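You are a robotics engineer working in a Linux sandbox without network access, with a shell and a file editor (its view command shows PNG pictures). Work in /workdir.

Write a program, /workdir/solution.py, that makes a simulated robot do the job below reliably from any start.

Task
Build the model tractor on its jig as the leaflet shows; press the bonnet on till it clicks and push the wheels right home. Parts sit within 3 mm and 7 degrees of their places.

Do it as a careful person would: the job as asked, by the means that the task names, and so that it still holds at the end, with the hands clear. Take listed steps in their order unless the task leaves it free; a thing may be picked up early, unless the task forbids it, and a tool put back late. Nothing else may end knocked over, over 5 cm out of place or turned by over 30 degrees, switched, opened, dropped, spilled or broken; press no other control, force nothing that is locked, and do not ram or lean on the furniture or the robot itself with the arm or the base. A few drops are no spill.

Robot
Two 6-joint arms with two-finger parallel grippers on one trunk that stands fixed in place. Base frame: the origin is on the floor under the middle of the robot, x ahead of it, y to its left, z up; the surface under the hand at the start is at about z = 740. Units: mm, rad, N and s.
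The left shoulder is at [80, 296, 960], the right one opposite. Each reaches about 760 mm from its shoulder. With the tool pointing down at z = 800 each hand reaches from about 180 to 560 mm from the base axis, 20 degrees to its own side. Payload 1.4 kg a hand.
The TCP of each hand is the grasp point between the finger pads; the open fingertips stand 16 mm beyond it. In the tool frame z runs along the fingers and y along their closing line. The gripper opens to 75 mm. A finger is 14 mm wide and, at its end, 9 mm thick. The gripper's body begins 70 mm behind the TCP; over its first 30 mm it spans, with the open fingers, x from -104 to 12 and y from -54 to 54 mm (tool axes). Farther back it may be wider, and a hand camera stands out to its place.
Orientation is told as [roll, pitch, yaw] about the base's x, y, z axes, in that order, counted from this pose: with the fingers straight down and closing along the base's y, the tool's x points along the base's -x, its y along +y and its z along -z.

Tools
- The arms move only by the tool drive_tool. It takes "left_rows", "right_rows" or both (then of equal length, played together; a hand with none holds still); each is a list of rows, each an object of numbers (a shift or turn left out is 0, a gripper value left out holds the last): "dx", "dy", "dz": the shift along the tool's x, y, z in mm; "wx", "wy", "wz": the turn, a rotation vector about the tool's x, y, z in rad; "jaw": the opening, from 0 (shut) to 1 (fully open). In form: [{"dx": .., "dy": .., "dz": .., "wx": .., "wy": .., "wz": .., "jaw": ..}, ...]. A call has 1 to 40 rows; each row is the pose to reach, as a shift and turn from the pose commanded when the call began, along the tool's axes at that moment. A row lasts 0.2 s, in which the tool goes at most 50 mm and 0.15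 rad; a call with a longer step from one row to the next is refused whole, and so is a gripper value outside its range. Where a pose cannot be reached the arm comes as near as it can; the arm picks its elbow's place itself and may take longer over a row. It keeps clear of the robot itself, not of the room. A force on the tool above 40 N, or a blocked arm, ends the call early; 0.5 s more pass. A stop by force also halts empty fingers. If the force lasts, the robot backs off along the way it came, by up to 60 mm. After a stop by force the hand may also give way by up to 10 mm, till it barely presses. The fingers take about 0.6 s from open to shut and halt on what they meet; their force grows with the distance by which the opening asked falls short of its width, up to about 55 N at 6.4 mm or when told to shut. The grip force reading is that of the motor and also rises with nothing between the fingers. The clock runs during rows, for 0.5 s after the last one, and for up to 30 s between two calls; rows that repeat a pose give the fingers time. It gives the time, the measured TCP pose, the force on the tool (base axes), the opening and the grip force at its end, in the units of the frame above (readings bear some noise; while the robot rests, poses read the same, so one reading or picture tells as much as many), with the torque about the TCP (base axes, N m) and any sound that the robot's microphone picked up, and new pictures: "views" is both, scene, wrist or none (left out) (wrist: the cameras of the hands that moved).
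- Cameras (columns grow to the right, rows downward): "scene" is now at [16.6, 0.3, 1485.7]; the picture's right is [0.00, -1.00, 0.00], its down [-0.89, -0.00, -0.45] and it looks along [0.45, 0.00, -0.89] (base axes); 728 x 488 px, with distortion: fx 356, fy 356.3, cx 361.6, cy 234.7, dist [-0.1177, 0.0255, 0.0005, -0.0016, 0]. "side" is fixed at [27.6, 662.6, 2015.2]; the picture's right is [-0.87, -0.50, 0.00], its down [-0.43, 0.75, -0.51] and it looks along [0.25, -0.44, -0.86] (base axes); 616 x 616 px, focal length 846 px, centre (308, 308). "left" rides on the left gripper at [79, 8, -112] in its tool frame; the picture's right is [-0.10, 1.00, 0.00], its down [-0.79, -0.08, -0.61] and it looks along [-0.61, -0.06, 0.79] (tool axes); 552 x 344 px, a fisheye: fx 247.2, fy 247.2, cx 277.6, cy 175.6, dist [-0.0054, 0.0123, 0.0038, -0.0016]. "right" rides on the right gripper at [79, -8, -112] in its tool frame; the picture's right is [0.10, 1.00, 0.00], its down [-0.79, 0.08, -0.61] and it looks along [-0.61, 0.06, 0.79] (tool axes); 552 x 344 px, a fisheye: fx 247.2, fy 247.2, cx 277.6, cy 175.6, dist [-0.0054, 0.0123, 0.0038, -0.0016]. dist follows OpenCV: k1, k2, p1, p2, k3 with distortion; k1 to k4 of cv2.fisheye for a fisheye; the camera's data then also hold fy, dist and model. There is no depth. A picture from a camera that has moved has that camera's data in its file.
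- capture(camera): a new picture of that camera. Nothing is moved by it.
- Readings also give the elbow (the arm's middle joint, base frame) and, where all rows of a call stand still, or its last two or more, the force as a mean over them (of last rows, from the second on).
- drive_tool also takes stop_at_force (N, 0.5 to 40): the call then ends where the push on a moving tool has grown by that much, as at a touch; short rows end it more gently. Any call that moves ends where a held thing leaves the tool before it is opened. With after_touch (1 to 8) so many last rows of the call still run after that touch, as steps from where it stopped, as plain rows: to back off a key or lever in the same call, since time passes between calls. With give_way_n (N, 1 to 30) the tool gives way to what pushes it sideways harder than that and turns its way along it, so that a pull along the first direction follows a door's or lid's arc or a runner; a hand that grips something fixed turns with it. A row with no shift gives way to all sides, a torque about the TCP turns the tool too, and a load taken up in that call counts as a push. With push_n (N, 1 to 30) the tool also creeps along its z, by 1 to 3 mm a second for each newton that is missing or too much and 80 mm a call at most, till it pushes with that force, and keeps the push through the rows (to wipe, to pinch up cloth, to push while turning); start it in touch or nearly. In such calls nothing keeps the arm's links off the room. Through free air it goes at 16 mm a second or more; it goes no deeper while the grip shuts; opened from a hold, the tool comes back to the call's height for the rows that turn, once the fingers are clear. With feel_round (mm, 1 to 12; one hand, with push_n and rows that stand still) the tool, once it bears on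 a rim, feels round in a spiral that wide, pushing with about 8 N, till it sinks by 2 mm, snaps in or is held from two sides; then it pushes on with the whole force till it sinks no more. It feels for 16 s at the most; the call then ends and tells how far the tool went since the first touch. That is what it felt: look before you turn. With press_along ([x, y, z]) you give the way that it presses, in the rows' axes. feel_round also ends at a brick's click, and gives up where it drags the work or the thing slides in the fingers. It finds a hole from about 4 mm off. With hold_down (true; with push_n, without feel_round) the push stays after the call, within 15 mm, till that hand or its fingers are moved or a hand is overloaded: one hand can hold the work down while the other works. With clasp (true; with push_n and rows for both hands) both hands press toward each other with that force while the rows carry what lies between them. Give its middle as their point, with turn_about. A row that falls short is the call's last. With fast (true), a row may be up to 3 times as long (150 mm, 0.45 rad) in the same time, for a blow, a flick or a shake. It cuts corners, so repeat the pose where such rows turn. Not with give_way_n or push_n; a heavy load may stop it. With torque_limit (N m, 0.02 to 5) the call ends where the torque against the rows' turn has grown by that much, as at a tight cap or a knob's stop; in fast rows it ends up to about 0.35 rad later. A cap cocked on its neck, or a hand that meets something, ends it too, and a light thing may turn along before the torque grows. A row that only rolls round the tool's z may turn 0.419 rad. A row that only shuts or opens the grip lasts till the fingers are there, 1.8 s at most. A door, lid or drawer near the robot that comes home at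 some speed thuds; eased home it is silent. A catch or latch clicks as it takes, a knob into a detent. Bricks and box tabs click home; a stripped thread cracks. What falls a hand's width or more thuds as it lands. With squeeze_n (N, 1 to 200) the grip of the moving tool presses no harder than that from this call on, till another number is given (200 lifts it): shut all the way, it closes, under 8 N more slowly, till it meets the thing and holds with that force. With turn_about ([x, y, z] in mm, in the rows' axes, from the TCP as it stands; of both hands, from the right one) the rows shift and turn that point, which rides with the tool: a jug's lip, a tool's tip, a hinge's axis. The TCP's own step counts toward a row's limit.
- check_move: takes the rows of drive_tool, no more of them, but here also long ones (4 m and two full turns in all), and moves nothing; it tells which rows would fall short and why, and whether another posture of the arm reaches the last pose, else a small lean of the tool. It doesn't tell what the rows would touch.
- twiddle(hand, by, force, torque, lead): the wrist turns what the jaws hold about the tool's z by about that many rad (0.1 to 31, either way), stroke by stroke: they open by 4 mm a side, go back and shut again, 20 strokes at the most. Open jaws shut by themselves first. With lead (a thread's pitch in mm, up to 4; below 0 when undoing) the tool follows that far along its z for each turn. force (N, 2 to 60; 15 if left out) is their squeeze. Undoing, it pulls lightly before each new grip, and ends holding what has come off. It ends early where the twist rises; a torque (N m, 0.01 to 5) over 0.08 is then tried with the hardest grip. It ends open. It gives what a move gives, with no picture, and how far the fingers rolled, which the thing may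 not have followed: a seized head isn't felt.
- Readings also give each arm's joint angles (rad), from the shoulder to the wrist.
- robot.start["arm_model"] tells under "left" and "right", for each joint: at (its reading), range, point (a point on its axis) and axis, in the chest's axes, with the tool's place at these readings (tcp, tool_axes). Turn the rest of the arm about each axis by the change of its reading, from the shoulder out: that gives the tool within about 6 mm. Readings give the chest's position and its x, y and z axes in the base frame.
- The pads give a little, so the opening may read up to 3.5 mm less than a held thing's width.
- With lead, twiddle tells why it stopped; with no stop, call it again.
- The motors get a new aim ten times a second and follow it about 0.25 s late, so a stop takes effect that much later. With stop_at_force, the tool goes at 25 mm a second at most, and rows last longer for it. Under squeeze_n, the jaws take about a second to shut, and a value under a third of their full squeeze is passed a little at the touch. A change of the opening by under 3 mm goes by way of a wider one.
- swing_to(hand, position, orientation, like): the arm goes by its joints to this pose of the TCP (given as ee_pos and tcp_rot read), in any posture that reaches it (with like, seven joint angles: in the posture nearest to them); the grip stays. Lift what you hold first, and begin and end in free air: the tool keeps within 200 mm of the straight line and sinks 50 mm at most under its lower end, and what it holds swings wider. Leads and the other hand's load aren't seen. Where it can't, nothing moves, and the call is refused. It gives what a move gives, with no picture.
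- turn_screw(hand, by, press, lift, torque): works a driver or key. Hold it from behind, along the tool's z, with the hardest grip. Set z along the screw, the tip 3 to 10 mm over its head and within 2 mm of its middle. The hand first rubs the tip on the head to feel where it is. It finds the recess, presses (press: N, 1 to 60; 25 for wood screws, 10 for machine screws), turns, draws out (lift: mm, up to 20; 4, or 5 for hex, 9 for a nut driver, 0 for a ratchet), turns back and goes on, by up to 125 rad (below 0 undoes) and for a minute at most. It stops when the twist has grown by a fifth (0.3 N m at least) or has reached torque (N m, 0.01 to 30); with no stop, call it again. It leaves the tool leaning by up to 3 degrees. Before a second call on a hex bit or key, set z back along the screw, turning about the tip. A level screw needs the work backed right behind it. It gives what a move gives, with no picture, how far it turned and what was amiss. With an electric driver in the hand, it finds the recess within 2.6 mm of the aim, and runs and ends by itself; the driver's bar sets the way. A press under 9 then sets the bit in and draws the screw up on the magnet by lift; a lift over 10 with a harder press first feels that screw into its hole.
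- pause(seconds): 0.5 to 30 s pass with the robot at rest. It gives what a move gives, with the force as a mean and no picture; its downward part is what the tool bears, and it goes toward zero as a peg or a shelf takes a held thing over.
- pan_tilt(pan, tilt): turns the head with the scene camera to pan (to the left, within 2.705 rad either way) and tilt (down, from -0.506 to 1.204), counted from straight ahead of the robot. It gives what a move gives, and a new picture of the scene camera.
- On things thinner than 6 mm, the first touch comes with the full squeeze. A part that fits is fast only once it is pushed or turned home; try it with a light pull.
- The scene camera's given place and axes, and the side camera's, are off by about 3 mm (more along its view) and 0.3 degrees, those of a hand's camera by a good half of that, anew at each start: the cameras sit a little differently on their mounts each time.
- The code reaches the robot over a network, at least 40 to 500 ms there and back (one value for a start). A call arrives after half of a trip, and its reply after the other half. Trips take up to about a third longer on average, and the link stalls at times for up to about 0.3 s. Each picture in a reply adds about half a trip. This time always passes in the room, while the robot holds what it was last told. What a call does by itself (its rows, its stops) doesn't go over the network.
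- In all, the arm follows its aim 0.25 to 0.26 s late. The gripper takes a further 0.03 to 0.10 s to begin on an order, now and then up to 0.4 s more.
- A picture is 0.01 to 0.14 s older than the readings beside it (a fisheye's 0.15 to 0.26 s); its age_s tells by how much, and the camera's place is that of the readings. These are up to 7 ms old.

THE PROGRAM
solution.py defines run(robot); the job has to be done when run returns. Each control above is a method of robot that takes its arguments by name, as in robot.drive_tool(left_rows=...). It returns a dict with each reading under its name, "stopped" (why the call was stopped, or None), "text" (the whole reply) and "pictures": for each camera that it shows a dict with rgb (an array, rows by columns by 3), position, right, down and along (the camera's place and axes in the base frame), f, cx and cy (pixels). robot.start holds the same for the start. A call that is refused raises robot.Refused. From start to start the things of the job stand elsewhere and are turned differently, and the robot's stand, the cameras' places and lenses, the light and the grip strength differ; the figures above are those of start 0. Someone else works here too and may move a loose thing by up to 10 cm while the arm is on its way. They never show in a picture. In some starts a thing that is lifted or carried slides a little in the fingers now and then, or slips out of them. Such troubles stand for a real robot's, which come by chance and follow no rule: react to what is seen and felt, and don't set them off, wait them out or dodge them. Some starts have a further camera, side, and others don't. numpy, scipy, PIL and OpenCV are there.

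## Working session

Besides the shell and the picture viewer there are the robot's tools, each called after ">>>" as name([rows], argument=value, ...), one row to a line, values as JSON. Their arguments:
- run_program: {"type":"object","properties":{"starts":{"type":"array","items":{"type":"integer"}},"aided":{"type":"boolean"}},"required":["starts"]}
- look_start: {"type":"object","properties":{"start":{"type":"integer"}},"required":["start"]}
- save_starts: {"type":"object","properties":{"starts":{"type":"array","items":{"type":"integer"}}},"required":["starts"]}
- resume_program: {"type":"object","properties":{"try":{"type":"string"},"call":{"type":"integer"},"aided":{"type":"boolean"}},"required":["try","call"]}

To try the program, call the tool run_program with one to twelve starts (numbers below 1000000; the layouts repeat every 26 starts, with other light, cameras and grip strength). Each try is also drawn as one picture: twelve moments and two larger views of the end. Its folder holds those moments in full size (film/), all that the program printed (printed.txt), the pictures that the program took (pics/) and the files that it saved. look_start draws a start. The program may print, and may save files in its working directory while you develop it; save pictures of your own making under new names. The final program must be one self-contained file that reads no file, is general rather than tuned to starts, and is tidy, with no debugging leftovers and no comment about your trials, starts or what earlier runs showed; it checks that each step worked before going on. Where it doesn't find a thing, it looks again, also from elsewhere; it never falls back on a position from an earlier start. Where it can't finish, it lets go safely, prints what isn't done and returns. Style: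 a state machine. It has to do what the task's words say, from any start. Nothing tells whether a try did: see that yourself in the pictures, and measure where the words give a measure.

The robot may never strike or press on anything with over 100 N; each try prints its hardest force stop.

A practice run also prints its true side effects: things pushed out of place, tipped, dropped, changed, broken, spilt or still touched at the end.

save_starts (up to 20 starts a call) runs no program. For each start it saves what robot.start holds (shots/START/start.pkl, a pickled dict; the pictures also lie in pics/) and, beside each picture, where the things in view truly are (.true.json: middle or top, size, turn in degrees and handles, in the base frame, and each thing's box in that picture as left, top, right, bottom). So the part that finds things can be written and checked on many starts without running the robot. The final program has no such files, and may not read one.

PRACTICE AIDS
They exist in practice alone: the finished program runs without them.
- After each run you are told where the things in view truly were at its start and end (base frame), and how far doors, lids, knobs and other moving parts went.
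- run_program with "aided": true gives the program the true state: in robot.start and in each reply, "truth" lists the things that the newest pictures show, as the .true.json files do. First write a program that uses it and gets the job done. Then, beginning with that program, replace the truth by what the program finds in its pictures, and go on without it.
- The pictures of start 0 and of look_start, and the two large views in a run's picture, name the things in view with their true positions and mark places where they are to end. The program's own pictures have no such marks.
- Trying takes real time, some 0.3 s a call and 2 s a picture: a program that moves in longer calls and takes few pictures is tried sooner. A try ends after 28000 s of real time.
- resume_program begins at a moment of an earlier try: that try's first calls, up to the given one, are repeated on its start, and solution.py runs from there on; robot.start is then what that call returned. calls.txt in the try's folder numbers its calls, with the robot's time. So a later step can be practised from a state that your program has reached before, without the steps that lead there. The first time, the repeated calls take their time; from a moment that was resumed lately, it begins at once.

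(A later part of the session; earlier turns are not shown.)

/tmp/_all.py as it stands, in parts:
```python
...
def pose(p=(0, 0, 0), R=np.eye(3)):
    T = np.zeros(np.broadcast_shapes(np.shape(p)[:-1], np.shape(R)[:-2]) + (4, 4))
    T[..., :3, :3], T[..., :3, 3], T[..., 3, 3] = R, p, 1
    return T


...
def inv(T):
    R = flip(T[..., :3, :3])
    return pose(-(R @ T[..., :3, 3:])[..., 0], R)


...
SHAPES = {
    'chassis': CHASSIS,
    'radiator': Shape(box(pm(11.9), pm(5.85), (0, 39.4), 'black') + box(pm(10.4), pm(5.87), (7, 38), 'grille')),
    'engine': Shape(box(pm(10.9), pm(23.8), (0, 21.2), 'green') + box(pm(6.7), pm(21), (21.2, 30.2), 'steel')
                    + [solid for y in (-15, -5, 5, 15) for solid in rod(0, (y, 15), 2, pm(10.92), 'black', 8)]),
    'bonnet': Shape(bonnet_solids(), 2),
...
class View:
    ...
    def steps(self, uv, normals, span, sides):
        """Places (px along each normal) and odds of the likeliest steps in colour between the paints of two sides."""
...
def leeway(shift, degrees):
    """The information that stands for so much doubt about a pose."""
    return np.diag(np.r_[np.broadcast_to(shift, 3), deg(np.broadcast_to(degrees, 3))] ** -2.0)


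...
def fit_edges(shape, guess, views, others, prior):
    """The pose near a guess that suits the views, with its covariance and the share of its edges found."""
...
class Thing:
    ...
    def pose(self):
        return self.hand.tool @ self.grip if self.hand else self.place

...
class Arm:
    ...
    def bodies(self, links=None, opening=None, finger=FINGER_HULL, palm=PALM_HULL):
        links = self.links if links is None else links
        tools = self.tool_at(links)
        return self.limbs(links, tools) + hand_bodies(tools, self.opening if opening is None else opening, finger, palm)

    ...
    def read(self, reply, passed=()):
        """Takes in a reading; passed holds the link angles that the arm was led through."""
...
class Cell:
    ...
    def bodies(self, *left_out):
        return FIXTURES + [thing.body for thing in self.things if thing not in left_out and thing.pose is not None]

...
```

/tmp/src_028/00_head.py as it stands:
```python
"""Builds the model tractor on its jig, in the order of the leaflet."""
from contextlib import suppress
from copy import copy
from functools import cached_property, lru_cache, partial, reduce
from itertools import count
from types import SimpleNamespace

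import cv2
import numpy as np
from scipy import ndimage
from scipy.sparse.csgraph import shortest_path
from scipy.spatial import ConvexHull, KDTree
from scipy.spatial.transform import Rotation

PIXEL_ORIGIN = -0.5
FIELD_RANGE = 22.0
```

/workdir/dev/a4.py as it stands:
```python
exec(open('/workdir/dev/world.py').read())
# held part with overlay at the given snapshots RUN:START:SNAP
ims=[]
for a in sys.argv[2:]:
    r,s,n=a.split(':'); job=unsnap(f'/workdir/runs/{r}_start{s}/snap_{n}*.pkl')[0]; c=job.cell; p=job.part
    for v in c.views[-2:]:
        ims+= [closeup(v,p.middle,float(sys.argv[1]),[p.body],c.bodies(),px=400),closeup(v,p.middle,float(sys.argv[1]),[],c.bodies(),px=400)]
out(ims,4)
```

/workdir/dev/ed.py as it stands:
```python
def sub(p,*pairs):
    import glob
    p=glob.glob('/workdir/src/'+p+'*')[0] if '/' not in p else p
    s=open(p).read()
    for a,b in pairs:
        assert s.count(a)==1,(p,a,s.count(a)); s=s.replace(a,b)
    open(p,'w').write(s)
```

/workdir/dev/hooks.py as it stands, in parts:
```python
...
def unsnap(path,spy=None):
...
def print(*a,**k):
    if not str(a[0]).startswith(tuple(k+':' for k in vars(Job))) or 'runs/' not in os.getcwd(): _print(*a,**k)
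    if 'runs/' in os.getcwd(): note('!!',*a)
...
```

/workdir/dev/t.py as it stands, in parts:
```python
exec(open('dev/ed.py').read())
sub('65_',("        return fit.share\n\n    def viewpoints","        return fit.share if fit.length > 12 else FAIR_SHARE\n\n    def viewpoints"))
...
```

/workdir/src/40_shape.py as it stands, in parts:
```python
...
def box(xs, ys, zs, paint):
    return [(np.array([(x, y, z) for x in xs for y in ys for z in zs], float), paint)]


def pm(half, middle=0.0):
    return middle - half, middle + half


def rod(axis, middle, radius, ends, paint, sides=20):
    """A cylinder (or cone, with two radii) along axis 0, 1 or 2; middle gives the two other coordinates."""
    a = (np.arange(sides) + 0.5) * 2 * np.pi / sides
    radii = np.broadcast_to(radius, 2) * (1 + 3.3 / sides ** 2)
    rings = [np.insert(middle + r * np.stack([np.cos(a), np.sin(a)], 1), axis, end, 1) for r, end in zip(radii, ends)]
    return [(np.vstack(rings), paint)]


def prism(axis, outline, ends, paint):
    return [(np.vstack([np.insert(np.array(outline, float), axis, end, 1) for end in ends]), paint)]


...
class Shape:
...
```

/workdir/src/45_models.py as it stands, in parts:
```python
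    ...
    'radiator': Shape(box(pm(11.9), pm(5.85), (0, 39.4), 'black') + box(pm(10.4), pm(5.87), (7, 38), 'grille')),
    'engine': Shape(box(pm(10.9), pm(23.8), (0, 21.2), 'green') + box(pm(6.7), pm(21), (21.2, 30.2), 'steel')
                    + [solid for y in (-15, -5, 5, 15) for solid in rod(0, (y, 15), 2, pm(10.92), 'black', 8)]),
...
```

View /workdir/v/a.png

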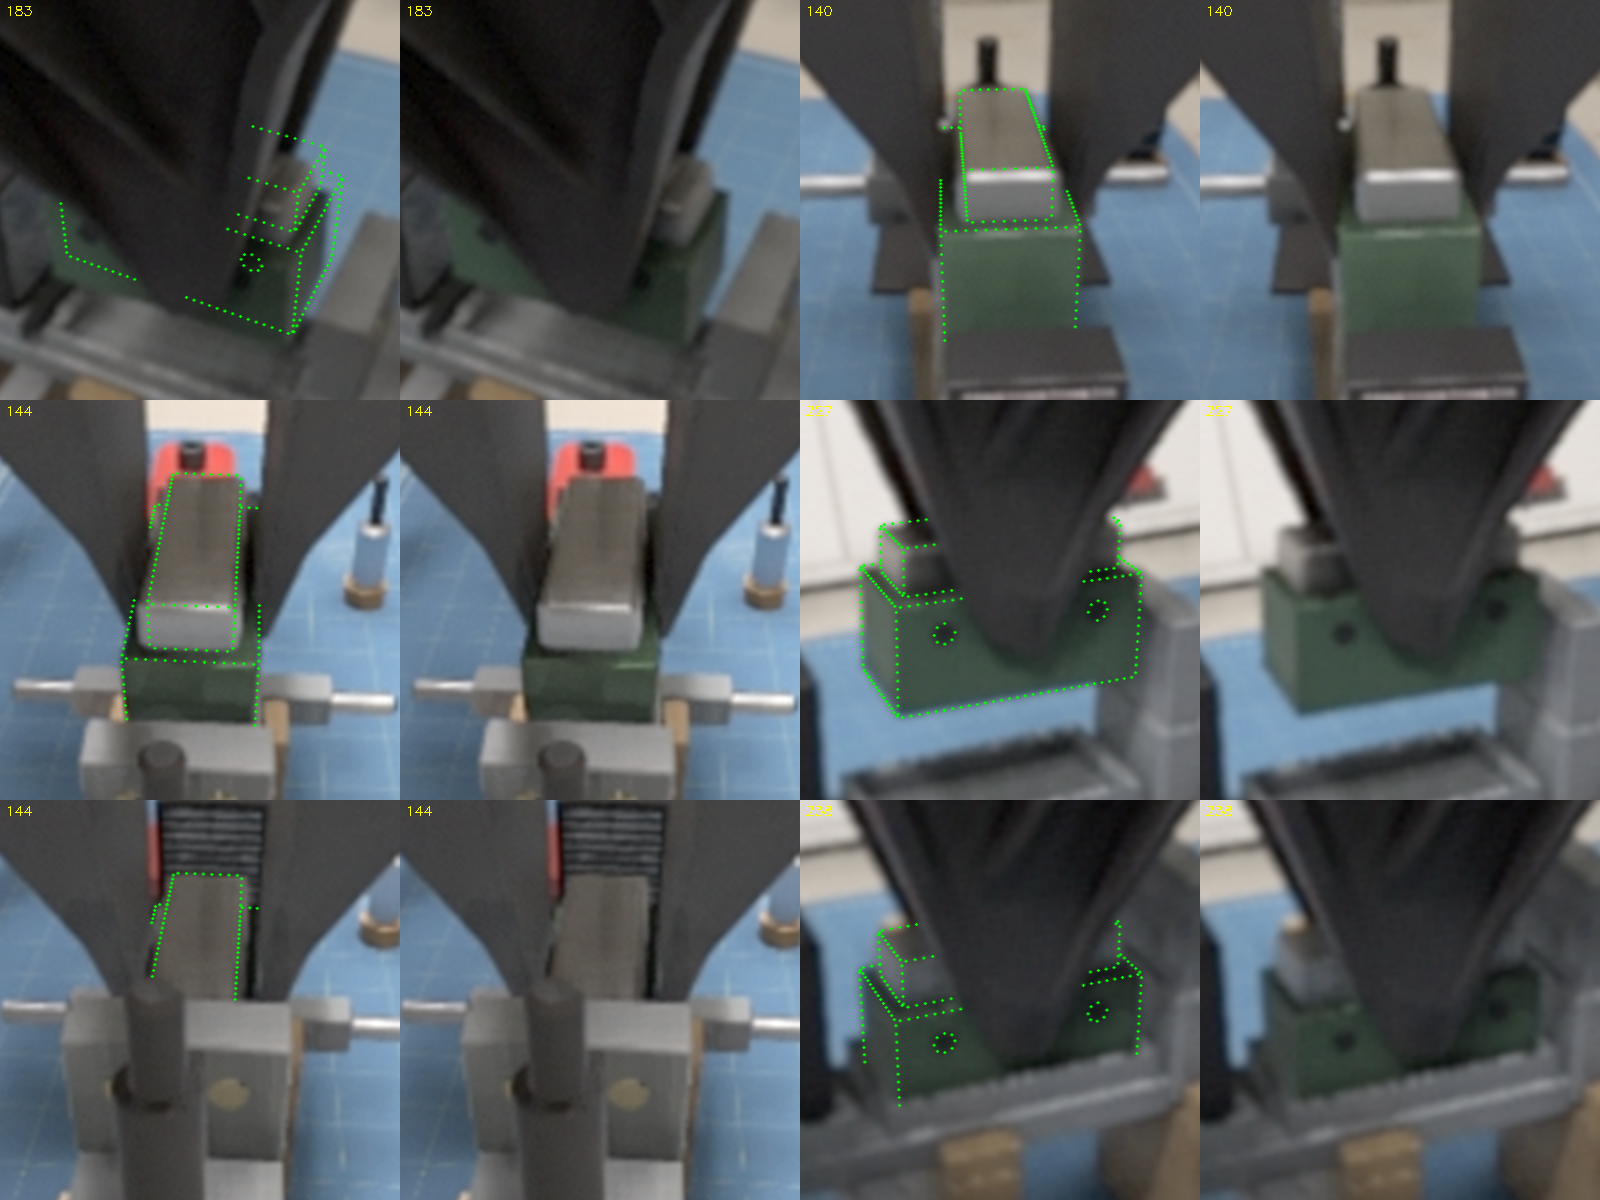

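```bash
cd /workdir; cat > dev/a5.py <<'E'
exec(open('/workdir/dev/world.py').read())
def cases(kind,runs='03[23]',states=('enter',)):
    C=[]
    for d in sorted(glob.glob(f'/workdir/runs/{runs}_start*')):
        for st in states:
            ns=[int(m[1]) for m in re.finditer(r'\[(\d+)\] '+st+' '+kind,open(d+'/log.txt').read())]
            if not ns: continue
            job=unsnap(f'{d}/snap_{ns[-1]:04d}_{st}.pkl')[0]; p=job.part
            vs=job.cell.views[-len(job.fitting.eyes):] if st!='take' else job.cell.views[-2:]
            C.append((p.pose,vs,job.cell.bodies(p),d[-10:]))
    return C
def score(shape,C):
    F=[fit_edges(shape,T,v,o,leeway(1,1)) for T,v,o,_ in C]
    return np.mean([f.share for f in F]),np.array([f.share for f in F]),np.mean([(inv(c[0])@f.pose)[:3,3] for c,f in zip(C,F)],0)
def tune(make,P,steps,C,rounds=2):
    best=score(make(**P),C)[0]; print('start',best)
    for r in range(rounds):
        for k,s in steps.items():
            for sg in (1,-1):
                moved_=False
                while True:
                    Q={**P,k:round(P[k]+sg*s,2)}; v=score(make(**Q),C)[0]
                    if v>best+0.001: best,P,moved_=v,Q,True
                    else: break
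                if moved_: break
        print(r,'%.3f'%best,P,flush=True)
    return P
if __name__=='__main__' and len(sys.argv)>1:
    np.set_printoptions(precision=2)
    if sys.argv[1]=='engine':
        C=cases('engine'); print(len(C),score(SHAPES['engine'],C))
        def make(w,l,top,ch,h,L,dz,dr,dy):
            cover=[(s*x,z) for x,z in ((w,h),(w,top-ch),(w-ch,top)) for s in(-1,1)] if ch>0.05 else [(s*w,z) for z in (h,top) for s in(-1,1)]
            return Shape(box(pm(10.9),pm(L),(0,h),'green')+prism(1,cover,pm(l),'steel')+[so for y in(-3,-1,1,3) for so in rod(0,(y*dy,dz),dr,pm(10.92),'black',8)])
        P=tune(make,dict(w=7.7,l=21,top=30.2,ch=0.0,h=21.2,L=23.8,dz=15,dr=2,dy=5),dict(w=.3,top=.4,ch=.7,l=.3,h=.4,L=.3,dz=.4,dr=.3),C)
        print(score(make(**P),C))
    if sys.argv[1]=='exhaust':
        C=cases('exhaust'); print(len(C),score(SHAPES['exhaust'],C))
        def make(r1,z1,r2,z2,r3,z3):
            return Shape(rod(2,(0,0),r1,(0,z1),'black',12)+rod(2,(0,0),r2,(z1,z2),'steel',16)+rod(2,(0,0),r3,(z2,z3),'black',12),1.2)
        P=tune(make,dict(r1=2.75,z1=9.7,r2=5.8,z2=33.4,r3=2.35,z3=51.7),dict(r2=.2,z2=.4,r3=.2,z3=.4,r1=.2,z1=.4),C)
        print(score(make(**P),C))
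E
grep -n "def prism" -A8 src/40_shape.py; (OMP_NUM_THREADS=1 timeout 560 python3 dev/a5.py engine > /tmp/e.txt 2>&1 &  OMP_NUM_THREADS=1 timeout 560 python3 dev/a5.py exhaust > /tmp/x.txt 2>&1; wait); cat /tmp/e.txt /tmp/x.txt; OMP_NUM_THREADS=1 python3 dev/a4.py 75 033:13:0342 033:13:0363 033:7:0236
```

```text
20:def prism(axis, outline, ends, paint):
21-    return [(np.vstack([np.insert(np.array(outline, float), axis, end, 1) for end in ends]), paint)]
22-
23-
24-def loft(sections, paint):
25-    """Solids between neighbouring sections, each a list of points."""
26-    return [(np.array([*a, *b], float), paint) for a, b in zip(sections, sections[1:])]
27-
28-
18 (np.float64(0.6044622112771624), array([0.67, 0.7 , 0.56, 0.63, 0.55, 0.67, 0.47, 0.66, 0.63, 0.53, 0.58, 0.62, 0.7 , 0.55, 0.53, 0.58, 0.59, 0.65]), array([0.09, 0.02, 0.02]))
start 0.6251190578322279
0 0.625 {'w': 7.7, 'l': 21, 'top': 30.2, 'ch': 0.0, 'h': 21.2, 'L': 23.8, 'dz': 15, 'dr': 2, 'dy': 5}
1 0.625 {'w': 7.7, 'l': 21, 'top': 30.2, 'ch': 0.0, 'h': 21.2, 'L': 23.8, 'dz': 15, 'dr': 2, 'dy': 5}
(np.float64(0.6251190578322279), array([0.7 , 0.73, 0.59, 0.66, 0.56, 0.71, 0.48, 0.67, 0.58, 0.58, 0.6 , 0.65, 0.69, 0.57, 0.6 , 0.6 , 0.62, 0.67]), array([ 0.07,  0.05, -0.  ]))
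16 (np.float64(0.5845263210908216), array([0.67, 0.64, 0.65, 0.6 , 0.55, 0.5 , 0.63, 0.57, 0.55, 0.46, 0.59, 0.62, 0.51, 0.57, 0.72, 0.53]), array([-0.03,  0.01,  0.07]))
start 0.5845263210908216
0 0.592 {'r1': 2.55, 'z1': 9.7, 'r2': 5.8, 'z2': 33.0, 'r3': 2.35, 'z3': 51.7}
1 0.594 {'r1': 2.35, 'z1': 9.7, 'r2': 6.0, 'z2': 33.0, 'r3': 2.35, 'z3': 51.7}
(np.float64(0.5943110467390353), array([0.67, 0.64, 0.67, 0.62, 0.56, 0.51, 0.64, 0.58, 0.56, 0.48, 0.6 , 0.62, 0.51, 0.59, 0.71, 0.55]), array([-0.02, -0.  ,  0.11]))Traceback (most recent call last):
  File "/workdir/dev/a4.py", line 5, in <module>
    r,s,n=a.split(':'); job=unsnap(f'/workdir/runs/{r}_start{s}/snap_{n}*.pkl')[0]; c=job.cell; p=job.part
                            ~~~~~~^^^^^^^^^^^^^^^^^^^^^^^^^^^^^^^^^^^^^^^^^^^^^
  File "hooks.py", line 52, in unsnap
IndexError: list index out of range
```

```bash
cd /workdir; cat dev/ed.py; python3 - <<'E'
exec(open('dev/ed.py').read())
sub('45_',("box(pm(6.7), pm(21), (21.2, 30.2), 'steel')","box(pm(7.7), pm(21), (21.2, 30.2), 'steel')"))
E
cat > dev/a6.py <<'E'
exec(open('/workdir/dev/a5.py').read().split("if __name__")[0])
np.set_printoptions(precision=2)
C=cases('engine',states=('release',))
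F=[fit_edges(SHAPES['engine'],T,v,o,leeway(1,1)) for T,v,o,_ in C]
print(np.array([f.pose[2,3] for f in F]),np.array([f.share for f in F]))
E
OMP_NUM_THREADS=1 python3 dev/a6.py; cat src/68_survey.py
```

```text
def sub(p,*pairs):
    import glob
    p=glob.glob('/workdir/src/'+p+'*')[0] if '/' not in p else p
    s=open(p).read()
    for a,b in pairs:
        assert s.count(a)==1,(p,a,s.count(a)); s=s.replace(a,b)
    open(p,'w').write(s)
[46.63 46.66 47.45 47.15 47.34 46.64 49.69 46.58 48.28 47.14 46.72 46.6  45.09 46.92 46.61 47.43 46.63 46.59] [0.69 0.69 0.58 0.67 0.49 0.57 0.38 0.59 0.55 0.59 0.55 0.64 0.57 0.41 0.58 0.57 0.55 0.63]
# ----------------------------------------------------------------------------------------------
# Finding the board and the parts
# ----------------------------------------------------------------------------------------------
MAT_HEIGHT = 750.0
HEAD_AIMS = [(0, 1.05), (0, 0.9), (0.3, 1.0), (-0.3, 1.0), (0, 1.2), (0.6, 0.9), (-0.6, 0.9)]
SEARCH_SPOTS = [(60, -60), (60, 60), (120, -230), (-20, -250), (-100, 0), (100, 260), (-60, 280), (0, 420), (0, -420)]


def cube(middle, half):
    return np.asarray(middle) + box(pm(half), pm(half), (0, half), '')[0][0]


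def slanted(d):
    """A price for directions of view: least for one that is steep, but clear of the glare from above."""
    return 6 * (d[:, 2] + 0.83) ** 2 + 8 * np.maximum(-d[:, 2] - 0.9, 0)


def differs(pts, before, after):
    """Whether the colours at some points have changed from one view to another."""
    colours = [view.colours(view.pixels(pts)[0][None])[0] for view in (before, after)]
    return (size(colours[0] - colours[1]) > 45).mean() > 0.15


class Survey:
    def __init__(self, cell):
        self.cell, self.mistakes = cell, []

    def find_board(self):
        for pan, tilt in HEAD_AIMS:
            board = find_board(self.cell.ask('pan_tilt', pan=pan, tilt=tilt)['pictures']['scene'], MAT_HEIGHT)
            if board is not None:
                return self.cell.set_board(board)
        raise Setback('the board is not to be seen')

    def calibrate(self, arm):
        """Looks at the mat's corners and at the chassis, to learn where the camera and the fingers truly are."""
        cell = self.cell
        targets = [(-60, 230 * arm.sign, 0), (100, 230 * arm.sign, 0), (0, 70, 50), (0, -55, 60)]
        for attempt in range(9):
            if len(arm.calibration.samples) < len(targets):
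                cell.go_to_see([arm], cube(targets[len(arm.calibration.samples)], 20), [],
                               lambda d: 2 * (d[:, 2] + 1) + cell.random.random(len(d)), 200, 300)
                view = cell.look(arm)
                if attempt == 0:
                    self.find_fingers(arm, view)
        cell.park(arm)
        if len(arm.calibration.samples) < len(targets):
            raise Setback(f"the {arm.side} camera does not find the mat's grid")

    @staticmethod
    def find_fingers(arm, view):
        fingers = Shape(both_sides(moved(FINGER.solids, pose(EY * arm.opening / 2)), 1), 2)
        view = copy(view)
        view.cam, view.eye, view.robot, view.trust = arm.read_mount, arm.read_mount[:3, 3], [(PALM, pose())], 1.0
        fit = fit_edges(fingers, pose(), [view], [], leeway(1.7, 0.2))
        arm.mount = inv(fit.pose) @ arm.read_mount
        note('mount', show(fit.pose), '%.2f' % fit.share)

    def find_chassis(self):
        if self.cell.follow_base(self.cell.chassis, self.cell.views) < FAIR_SHARE:
            raise Setback('the chassis is not on its jig')

    def take_stock(self):
        """From the head: notices which loose parts have moved, and finds those whose places are not known."""
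        cell = self.cell
        cell.park(*cell.arms)
        view = cell.look_from_head()
        for thing in cell.loose():
            if thing.overview and thing.place is not None and differs(apply(thing.place, thing.shape.skin), thing.overview, view):
                note('changed', thing.kind)
                thing.forget()
            thing.overview = view
        self.find_in_holders(view)
        self.find_in(view)

    def find_in_holders(self, view):
        cell = self.cell
        for thing in cell.missing():
            for place in HOLDERS.get(thing.kind, []):
                if not any(size(T[:3, 3] - place) < 15 for shape, T in cell.bodies() if shape is thing.shape):
                    patch = Patch(view, place + thing.shape.middle, 80, 1.5, cell.bodies())
                    found = match(thing.shape, pose(place), [patch], 3)
                    note('holder', thing.kind, '%.2f' % found.quality)
                    if found.quality > 0.06:
                        thing.place = pose(place)
                        break

    def find_in(self, view):
        cell = self.cell
        if not cell.missing():
            return
        patch = Patch(view, np.array([60, 0, 8.0]), (280, 560), 2.0, cell.bodies())
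        for thing in cell.missing():
            spots = [spot for spot in patch.spots(thing.kind)
                     if not any(kind == thing.kind and size(spot[:2] - at[:2]) < 20 for kind, at in self.mistakes)]
            rivals = sum(MAIN_PAINTS[other.kind] == MAIN_PAINTS[thing.kind] for other in cell.missing())
            found = max((recognise(thing.kind, spot, [view], cell.bodies(), 4 + 0.5 * thing.shape.radius)
                         for spot in spots[:rivals + 1]), key=lambda found: found.worth, default=None)
            if found and found.quality > 0.15:
                thing.place = found.pose
                patch.allow_for(*thing.body)

    def search(self, thing):
        """Looks round with the hands for a part that the head does not see."""
        cell = self.cell
        for x, y in SEARCH_SPOTS:
            with suppress(Setback):
                arm = cell.go_to_see(cell.arms, cube((x, y, 0), 45), cell.bodies(), lambda d: d[:, 0] + d[:, 2], 230, 330)
                self.find_in(cell.look(arm))
                cell.park(arm)
            if thing.place is not None:
                return
        self.mistakes = []
        raise Setback(f'the {thing.kind} is not to be seen')

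    def examine(self, thing):
        """Finds how a part lies, from two sides or more; and its neighbours too, where they show."""
        cell, views = self.cell, []
        spot, pts = thing.middle, apply(thing.place, thing.shape.few_points)
        for _ in range(4):
            seen = np.array([unit(spot - view.eye) for view in views] + [EZ])
            arm = cell.go_to_see(cell.arms, pts, cell.bodies(thing),
                                 lambda d: slanted(d) + 12 * np.maximum(d @ seen.T - 0.75, 0).sum(1), 160, 260)
            views.append(cell.look(arm))
            if len(views) > 1 and self.identify(thing, views):
                break
        else:
            self.mistakes.append((thing.kind, spot))
            thing.forget()
        if not thing.examined:
            raise Setback(f'the {thing.kind} is not where it seemed to be')
        for other in cell.loose():
            if other.place is not None and not other.examined and size(other.middle - spot) < 130:
                pts = apply(other.place, other.shape.skin)
                if all(view.sees(pts, cell.bodies(other)).mean() > 0.7 for view in views):
                    self.identify(other, views)

    def look_over(self, pts, directions):
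        """Views of some points on the tractor, from near each of the directions."""
        cell, views = self.cell, []
        for direction in unit(directions):
            with suppress(Setback):
                views.append(cell.look(cell.go_to_see(cell.arms, pts, [], lambda d: 6 * (1 - d @ direction), 170, 290)))
        if not views:
            raise Setback('no hand can look at the tractor')
        cell.follow_base(cell.chassis, views)
        return views

    def seating(self, thing, slot, views):
        """Measures a part at its slot, and tells whether it is 'home', 'near' to that or 'away'."""
        cell = self.cell
        seat, way_out = cell.nearest_seat(slot, thing.place), cell.slot_pose(slot)[1]
        guesses = [seat, shifted(seat, way_out * 4), shifted(seat, way_out * slot.depth * 0.7)]
        guesses += [thing.place] * bool(apart(thing.place, seat)[0] < slot.depth + 8)
        fit = max((fit_edges(thing.shape, guess, views, cell.bodies(thing), leeway(1.2, 2.5)) for guess in guesses),
                  key=lambda fit: fit.share - apart(fit.pose, seat)[0] / 100)
        distance, angle = apart(fit.pose, seat)
        note('  seating', slot.name, off(fit.pose, seat), '%.2f %.0f' % (fit.share, fit.length), cell.robot.file)
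        if fit.length < 12:
            return 'home'
        if fit.share < FAIR_SHARE:
            return 'away'
        thing.place = fit.pose
        return 'home' if distance < 2.2 and angle < 6.5 else 'near'

    def identify(self, thing, views):
        """Sets the pose of the part that the views show at a thing's place: itself, or one of its paint and size."""
        cell = self.cell
        rivals = {other.kind: other for other in cell.loose() if not other.examined and other.kind not in HOLDERS
                  and MAIN_PAINTS[other.kind] == MAIN_PAINTS[thing.kind]}
        found, which = max(((recognise(kind, thing.middle, views, cell.bodies(thing), 4 + 0.4 * thing.shape.radius), other)
                            for kind, other in {**rivals, thing.kind: thing}.items()), key=lambda pair: pair[0].worth)
        note('  identify', thing.kind, which.kind, 'q%.2f e%.2f' % (found.quality, found.share), show(found.pose))
        if found.share < 0.42 or found.quality < (0.3 if found.share < 0.58 else 0.12):
            return False
        thing.forget()
        which.place, which.examined = found.pose, True
        return True
```

```bash
cd /workdir; cat dev/mk.py dev/x.py src/00_head.py; grep -n "note(" src/* | cut -c1-110; awk 'length>125 {print FILENAME": "FNR": "length}' src/* | wc -l; sed -n 140,372p src/70_plan.py
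```

```text
"""usage: mk.py [exp.py]  -> writes solution.py from src/*.py (+ the experiment, which overrides run)"""
import glob,sys
src='\n\n'.join(open(f).read().rstrip('\n')+'\n' for f in sorted(glob.glob('/workdir/src/*.py')))
for f in sys.argv[1:]: src+='\n\n'+open(f).read()
compile(src,'solution.py','exec')
open('/workdir/solution.py','w').write(src); print(len(src.splitlines()),'lines')
def run(robot):
    spy=Spy(robot); job=Job(spy)
    drive_job(job,'set_up',spy)
    import resource; print('rss',resource.getrusage(resource.RUSAGE_SELF).ru_maxrss//1024,'cpu %.0f'%time.process_time())
"""Builds the model tractor on its jig, in the order of the leaflet."""
import re
from contextlib import suppress
from copy import copy
from functools import cached_property, lru_cache, partial, reduce
from itertools import count, product
from types import SimpleNamespace

import cv2
import numpy as np
from scipy import ndimage
from scipy.sparse.csgraph import shortest_path
from scipy.spatial import ConvexHull, KDTree
from scipy.spatial.transform import Rotation

PIXEL_ORIGIN = -0.5
FIELD_RANGE = 22.0
src/65_cell.py:148:                note('  SHORT', self.robot.last['text'].split('(', 1)[1][:110])
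src/65_cell.py:253:            note('  leaning %.2f %.2f' % (fit.share, leaning.share), show(leaning.pose))
src/65_cell.py:326:        note('  board', slide[:2], '%.2f' % np.degrees(slide[5]))
src/68_survey.py:57:        note('mount', show(fit.pose), '%.2f' % fit.share)
src/68_survey.py:70:                note('changed', thing.kind)
src/68_survey.py:83:                    note('holder', thing.kind, '%.2f' % found.quality)
src/68_survey.py:158:        note('  seating', slot.name, off(fit.pose, seat), '%.2f %.0f' % (fit.share, fit.l
src/68_survey.py:173:        note('  identify', thing.kind, which.kind, 'q%.2f e%.2f' % (found.quality, found.
src/70_plan.py:285:    note('  nudges', len(pushes), np.sort(prices[1:])[:6], [round(float(option[0]), 1) for 
src/70_plan.py:349:                note('  plan %.1f' % price, *[f'{step.kind}/{step.arm.side}' for step in st
src/80_hands.py:20:            note('  reach', miss[:3], np.degrees(miss[3:]))
src/80_hands.py:36:        note('  refit', show(fit.pose, thing.pose), '%.2f %.0f' % (fit.share, fit.length), 
src/80_hands.py:45:        note('  width %.1f of %.1f' % (arm.opening, width), show(arm.tool, tool))
src/80_hands.py:85:        note('  down', show(arm.tool, tool))
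src/80_hands.py:112:        note('  leaves', spares[best], slants[best], room[best])
src/80_hands.py:148:            note('  grip', show(fit.pose, thing.pose), np.array([f.share for f in fits]) *
src/80_hands.py:167:        note('  finds', show(fit.pose, thing.pose), '%.2f %.0f %d' % (fit.share, fit.lengt
src/85_fitting.py:107:        note('  hover', off(self.thing.pose, self.seat), '%.2f' % share, 'bias', bias[:3
src/85_fitting.py:113:            note('  peck', search.best, '%.1f' % (height - depth), aside, off(self.thing
src/85_fitting.py:131:            note('  wiggle %.1f' % (self.offset()[0] - self.slot.depth), self.offset()[1
src/85_fitting.py:142:            note('  pressed %.0f' % force, off(self.thing.pose, self.seat), '%.2f' % sha
21

class Meetings:
    """What it costs to pass a part in the air from each grasp of one arm to each grasp of the other."""

    def __init__(self, cell, giver, thing, some):
        self.cell, self.giver, self.taker, self.some = cell, giver, cell.other(giver), some
        turns = symmetries(thing.kind)
        self.turns = turns[::max(1, len(turns) // 16)]
        self.onward = (self.turns[:, None] @ some.tools).reshape(-1, 4, 4)
        facing = (some.tools[:, :3, 2] @ self.onward[:, :3, 2].T).astype(np.float32)
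        self.prices = REGRASP_PRICE + shortfall(-facing, 0.0, -0.5).astype(np.float32)
        self.exact, self.spots = np.isinf(self.prices), {}

    @cached_property
    def held_out(self):
        """Tool poses (base frame) in which the giver can hold a part out between the arms."""
        draw, n = self.cell.random.uniform, 4000
        tools = pose(np.stack([draw(300, 430, n), draw(-90, 90, n), draw(930, 1030, n)], 1),
                     Rotation.random(n, random_state=1).as_matrix())
        tools = tools[(self.giver.chain.ik(tools)[1] > 0.25) & (tools[:, 2, 2] < 0.2)][:250]
        return tools[self.prices_for(self.giver, tools) < 1]

    def prices_for(self, arm, tools):
        margin = np.minimum(*(arm.chain.ik(T)[1] for T in (tools, backed(tools, 50))))
        prices = shortfall(margin, 0.3, 0.1) + 0.5 * np.maximum(tools[..., 2, 2] + 0.5, 0)
        good = np.isfinite(prices)
        if good.any():
            tools = inv(self.cell.board) @ tools[good]
            pts = corners([(PALM_HULL, tools), (PALM_HULL, backed(tools, 50))])
            room = np.minimum(furniture_distance(pts), trunk_distance(apply(self.cell.board, pts)) - 20)
            prices[good] += shortfall(room.min(-1), 40, 20) + shortfall(pts[..., 2].min(-1), 150, 125) + arm.dislike(tools)
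        return prices

    def check(self, gives, takes):
        """Makes the prices of these pairs of grasps exact."""
        widths = self.some.widths
        for give in np.unique(gives):
            some = takes[gives == give]
            tools, openings = inv(self.some.tools[give]) @ self.onward[some], open_for(widths[some % len(widths)])
            extra = np.zeros(len(some))
            for opening, ours, theirs in ((widths[give], 0, 0), (widths[give], 0, 15), (open_for(widths[give]), 0, 0),
                                          (open_for(widths[give]), 15, 0)):
                good, hand = np.isfinite(extra), Obstacles(hand_bodies(backed(pose(), ours), opening))
                near = hand.distance(hand_bodies(backed(tools[good], theirs), openings[good]), 10.0)
                extra[good] += shortfall(near, 10.0, 4.0) / 3
            for i in np.nonzero(np.isfinite(extra))[0]:
                prices = self.prices_for(self.taker, self.held_out @ tools[i])
                extra[i] += prices.min()
                self.spots[give, some[i]] = inv(self.cell.board) @ self.held_out[prices.argmin()]
            self.prices[give, some] += extra
            self.exact[give, some] = True


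def resting_sites(cell, thing, least_steadiness):
    """Poses in which a part can be set down at free spots of the mat, and a price for each."""
    shape, spots = thing.shape, np.mgrid[-85:110:15, -265:270:15, 15:16].reshape(3, -1).T.astype(float)
    room = np.min([other.outside(apply(inv(T), spots)) for other, T in cell.bodies(thing)], 0)
    room = np.minimum(room - shape.radius, 60) * (beyond_mat(spots) < -shape.radius - 3)
    spots = [spots[np.argmax(room - size(spots[:, :2] - wish) / 6)] for wish in ((-40, 210), (-80, 0), (20, -150))]
    sites, prices = zip(*[(pose(spot) @ T @ pose(R=R) @ pose(-shape.middle), 10 / steadiness) for spot in spots
                          for steadiness, R in rests(thing.kind) if steadiness > least_steadiness for T in turns_about(EZ, 8)])
    return set_down(shape, np.array(sites)), np.array(prices)


def grasp_held(thing):
    return SimpleNamespace(tools=inv(thing.grip)[None], widths=np.array([thing.width]), prices=np.array([np.inf]))


def easiest_take(cell, thing, way_out):
    """The step that gets a part into a hand most easily, or None."""
    some, options = grasps(thing.kind), []
    for arm in cell.arms:
        choices = Choices(cell, arm, thing, thing.place[None], some, way_out, SPARE_TO_TAKE, 3, LEANS[:1])
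        choices.check(0)
        prices = choices.least[0] + some.prices
        options.append((prices.min(), choices.step('take', 0, prices.argmin())))
    price, step = min(options, key=lambda option: option[0])
    return step if np.isfinite(price) else None


def easiest_rest(cell, thing):
    """The step that sets a held part down most easily, or None."""
    sites, prices = resting_sites(cell, thing, 3)
    choices = Choices(cell, thing.hand, thing, sites, grasp_held(thing), EZ * LIFT, SPARE_TO_TAKE, 3, LEANS[:1])
    for site in range(len(sites)):
        choices.check(site)
    prices = prices + choices.least[:, 0]
    return choices.step('put_down', prices.argmin(), 0) if np.isfinite(prices.min()) else None


def pushed(shape, T, point, way, length):
    """The poses that a lying part passes as a fingertip pushes a point of it along a level way."""
    poses = [T]
    for _ in range(int(length / 5)):
        lever = (point - apply(poses[-1], shape.middle)) * (1, 1, 0)
        angle = np.degrees(np.cross(lever, 5 * way)[2] / (lever @ lever + (0.6 * shape.radius) ** 2))
        poses.append(pose(point + 5 * way) @ spin(EZ, angle) @ pose(-point) @ poses[-1])
        point = point + 5 * way
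    return np.array(poses)


def free_pushes(cell, thing):
    """Pushes, at random, that leave a part clear of all else and on the same level."""
    shape, obstacles, pushes = thing.shape, Obstacles(cell.bodies(thing)), []
    skin = apply(thing.place, shape.skin)
    skin = skin[skin[:, 2] < skin[:, 2].min() + 14]
    for angle, share, length in cell.random.uniform((0, 0.1, 15), (2 * np.pi, 0.9, 65), (120, 3)):
        way, across = swung(EZ, angle, EX), skin @ swung(EZ, angle, EY)
        point = skin[np.argmin(skin @ way + 3 * np.abs(across - across.min() - share * np.ptp(across)))]
        poses = pushed(shape, thing.place, point, way, length)
        room, pts = obstacles.distance([(shape, poses)]), apply(poses[-1], shape.corners)
        if (room.min() > min(room[0] - 0.5, 4) and np.ptp(set_down(shape, poses)[:, 2, 3]) < 2
                and apart(poses[0], poses[-1])[1] < 50 and furniture_distance(pts).min() > 0 and pts[:, 0].min() > TABLE_FRONT + 30):
            pushes.append(SimpleNamespace(kind='nudge', start=point - 16 * way, shift=way * (length + 8), place=poses[-1]))
    return pushes[:40]


def easiest_nudge(cell, thing):
    """The push with shut fingers that brings a part to where it is most easily taken, else nearer; or None."""
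    pushes, some = free_pushes(cell, thing), grasps(thing.kind)
    sites = np.array([thing.place] + [push.place for push in pushes])
    prices = 30 + apply(sites, thing.shape.middle)[:, 0] / 10
    for arm in cell.arms:
        choices = Choices(cell, arm, thing, sites, some, EZ * LIFT, SPARE_TO_TAKE, 3, LEANS[:1])
        for site in range(len(sites)):
            choices.check(site)
        prices = np.minimum(prices, (choices.least + some.prices).min(1))
    options = []
    for price, push in sorted(zip(prices[1:], pushes), key=lambda pair: pair[0]):
        ground = TABLE_Z * (beyond_mat(push.start) > 8)
        for arm in cell.arms:
            tools = pose(push.start) @ cell.tool_turns(arm, push.start, 500) @ pose(-14 * EZ)
            tools = shifted(tools, np.outer(ground + 3 - corners(hand_bodies(tools, 0)[:2])[..., 2].min(-1), EZ))
            tools = tools[arm.chain.ik(cell.board @ tools)[1] > 0.03][:120]
            extra = np.zeros(len(tools))
            for shift, left_out in ((0, None), (DESCENT * EZ / 2, None), (DESCENT * EZ, None), (push.shift / 2, thing), (push.shift, thing)):
                good = np.isfinite(extra)
                if good.any():
                    links, margin = arm.links_for(shifted(tools[good], shift), 1)
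                    room = cell.clearance(arm, links, cell.obstacles(arm, left_out=left_out), False, 0)
                    extra[good] += (shortfall(margin, 0.2, 0.04) + shortfall(np.minimum(room, arm.trunk_room(links, 0)), 4, 1)) / 3
            if np.isfinite(extra).any():
                options.append((price + extra.min(), SimpleNamespace(arm=arm, tool=tools[extra.argmin()], **vars(push))))
        if len(options) > 3:
            break
    note('  nudges', len(pushes), np.sort(prices[1:])[:6], [round(float(option[0]), 1) for option in options])
    return min(options, key=lambda option: option[0])[1] if options else None


class Plan:
    """The cheapest way for a part into a slot, by at most three changes of grasp; step is what to do first."""

    def __init__(self, cell, thing, slot):
        self.cell, self.thing, self.some = cell, thing, grasps(thing.kind)
        if thing.hand:
            self.some = SimpleNamespace(**{key: np.concatenate([held, getattr(self.some, key)])
                                           for key, held in vars(grasp_held(thing)).items()})
        place, way_out = cell.slot_pose(slot)
        self.fits = self.choices(place[None], way_out * (slot.depth + min(HOVERS)), SPARE_TO_LEAVE, 8)
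        self.entry = np.full((2, len(self.some.tools)), np.inf)
        if thing.hand:
            self.entry[cell.arms.index(thing.hand), 0] = 0
        else:
            self.picks = self.choices(thing.place[None], leans=LEANS[:1] if thing.kind in HOLDERS else LEANS)
            for a, choices in enumerate(self.picks):
                choices.check(0)
                self.entry[a] = choices.least[0] + self.some.prices
        for choices in self.fits:
            choices.check(0)
        self.price, self.step = self.solve(0)
        for changes, worth_it in ((2, REGRASP_PRICE + 0.5), (3, 4 * REGRASP_PRICE)):
            if self.price > worth_it and np.isfinite(self.entry).any():
                self.price, self.step = next(filter(None, map(self.solve, [changes] * 700)), (self.price, self.step))

    def choices(self, sites, way_out=EZ * LIFT, spare=SPARE_TO_TAKE, overshoot=8.0, leans=LEANS[:1]):
        return [Choices(self.cell, arm, self.thing, sites, self.some, way_out, spare, overshoot, leans)
                for arm in self.cell.arms]

    @cached_property
    def meetings(self):
        return [Meetings(self.cell, arm, self.thing, self.some) for arm in self.cell.arms]

    @cached_property
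    def stations(self):
        """The choices at free spots of the mat, with the part set down in each way; and each such site's price."""
        if self.thing.kind in HOLDERS:
            return self.choices(pose(1000 * EZ)[None]), np.array([np.inf])
        sites, prices = resting_sites(self.cell, self.thing, 9)
        return self.choices(sites), prices + REGRASP_PRICE

    def solve(self, changes):
        """The price and the first step; None if a lower bound on the way had to be made exact."""
        arms, some = self.cell.arms, self.some
        values, options = [np.array([choices.least[0] for choices in self.fits])], []
        for _ in range(changes):
            (stations, site_prices), onward = self.stations, values[-1] + some.prices
            from_site = site_prices + np.min([(stations[a].least + onward[a]).min(1) for a in (0, 1)], 0)
            by_site = [choices.least + from_site[:, None] for choices in stations]
            by_hand = [meetings.prices + np.tile(onward[1 - a], len(meetings.turns)).astype(np.float32)
                       for a, meetings in enumerate(self.meetings)]
            options.append((by_site, by_hand))
            values.append(np.array([np.minimum.reduce([values[0][a], by_site[a].min(0), by_hand[a].min(1)]) for a in (0, 1)]))
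        entry, price, steps = self.entry, (self.entry + values[-1]).min(), []
        while np.isfinite(price):
            a, g = np.unravel_index((entry + values[-1]).argmin(), entry.shape)
            if not steps and not self.thing.hand:
                steps.append(self.picks[a].step('take', 0, g))
            if values[0][a, g] <= values.pop()[a, g] if len(values) > 1 else True:
                steps.append(self.fits[a].step('insert', 0, g))
                note('  plan %.1f' % price, *[f'{step.kind}/{step.arm.side}' for step in steps])
                return price, steps[0]
            by_site, by_hand = options.pop()
            if by_site[a][:, g].min() <= by_hand[a][g].min():
                stations, site = self.stations[0], by_site[a][:, g].argmin()
                if any([choices.check(site) for choices in stations]):
                    return None
                steps.append(stations[a].step('put_down', site, g))
                entry = np.array([choices.least[site] + some.prices for choices in stations])
            else:
                meetings, taken = self.meetings[a], by_hand[a][g].argmin()
                if not meetings.exact[g, taken]:
                    totals = np.where(meetings.exact, np.inf, by_hand[a] + entry[a][:, None].astype(np.float32))
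                    rows = np.argsort(totals.min(1))[:4]
                    best = np.argsort(totals[rows], 1)[:, :50]
                    finite = np.isfinite(np.take_along_axis(totals[rows], best, 1))
                    meetings.check(rows[np.nonzero(finite)[0]], best[finite])
                    return None
                width = some.widths[taken % len(some.widths)]
                steps.append(SimpleNamespace(kind='hand_over', arm=arms[a], tool=meetings.spots[g, taken], lean=pose(),
                                             grasp=meetings.onward[taken], width=width, opening=open_for(width)))
                entry = np.full(entry.shape, np.inf)
                entry[1 - a, taken % len(some.widths)] = 0
        return np.inf, None
```

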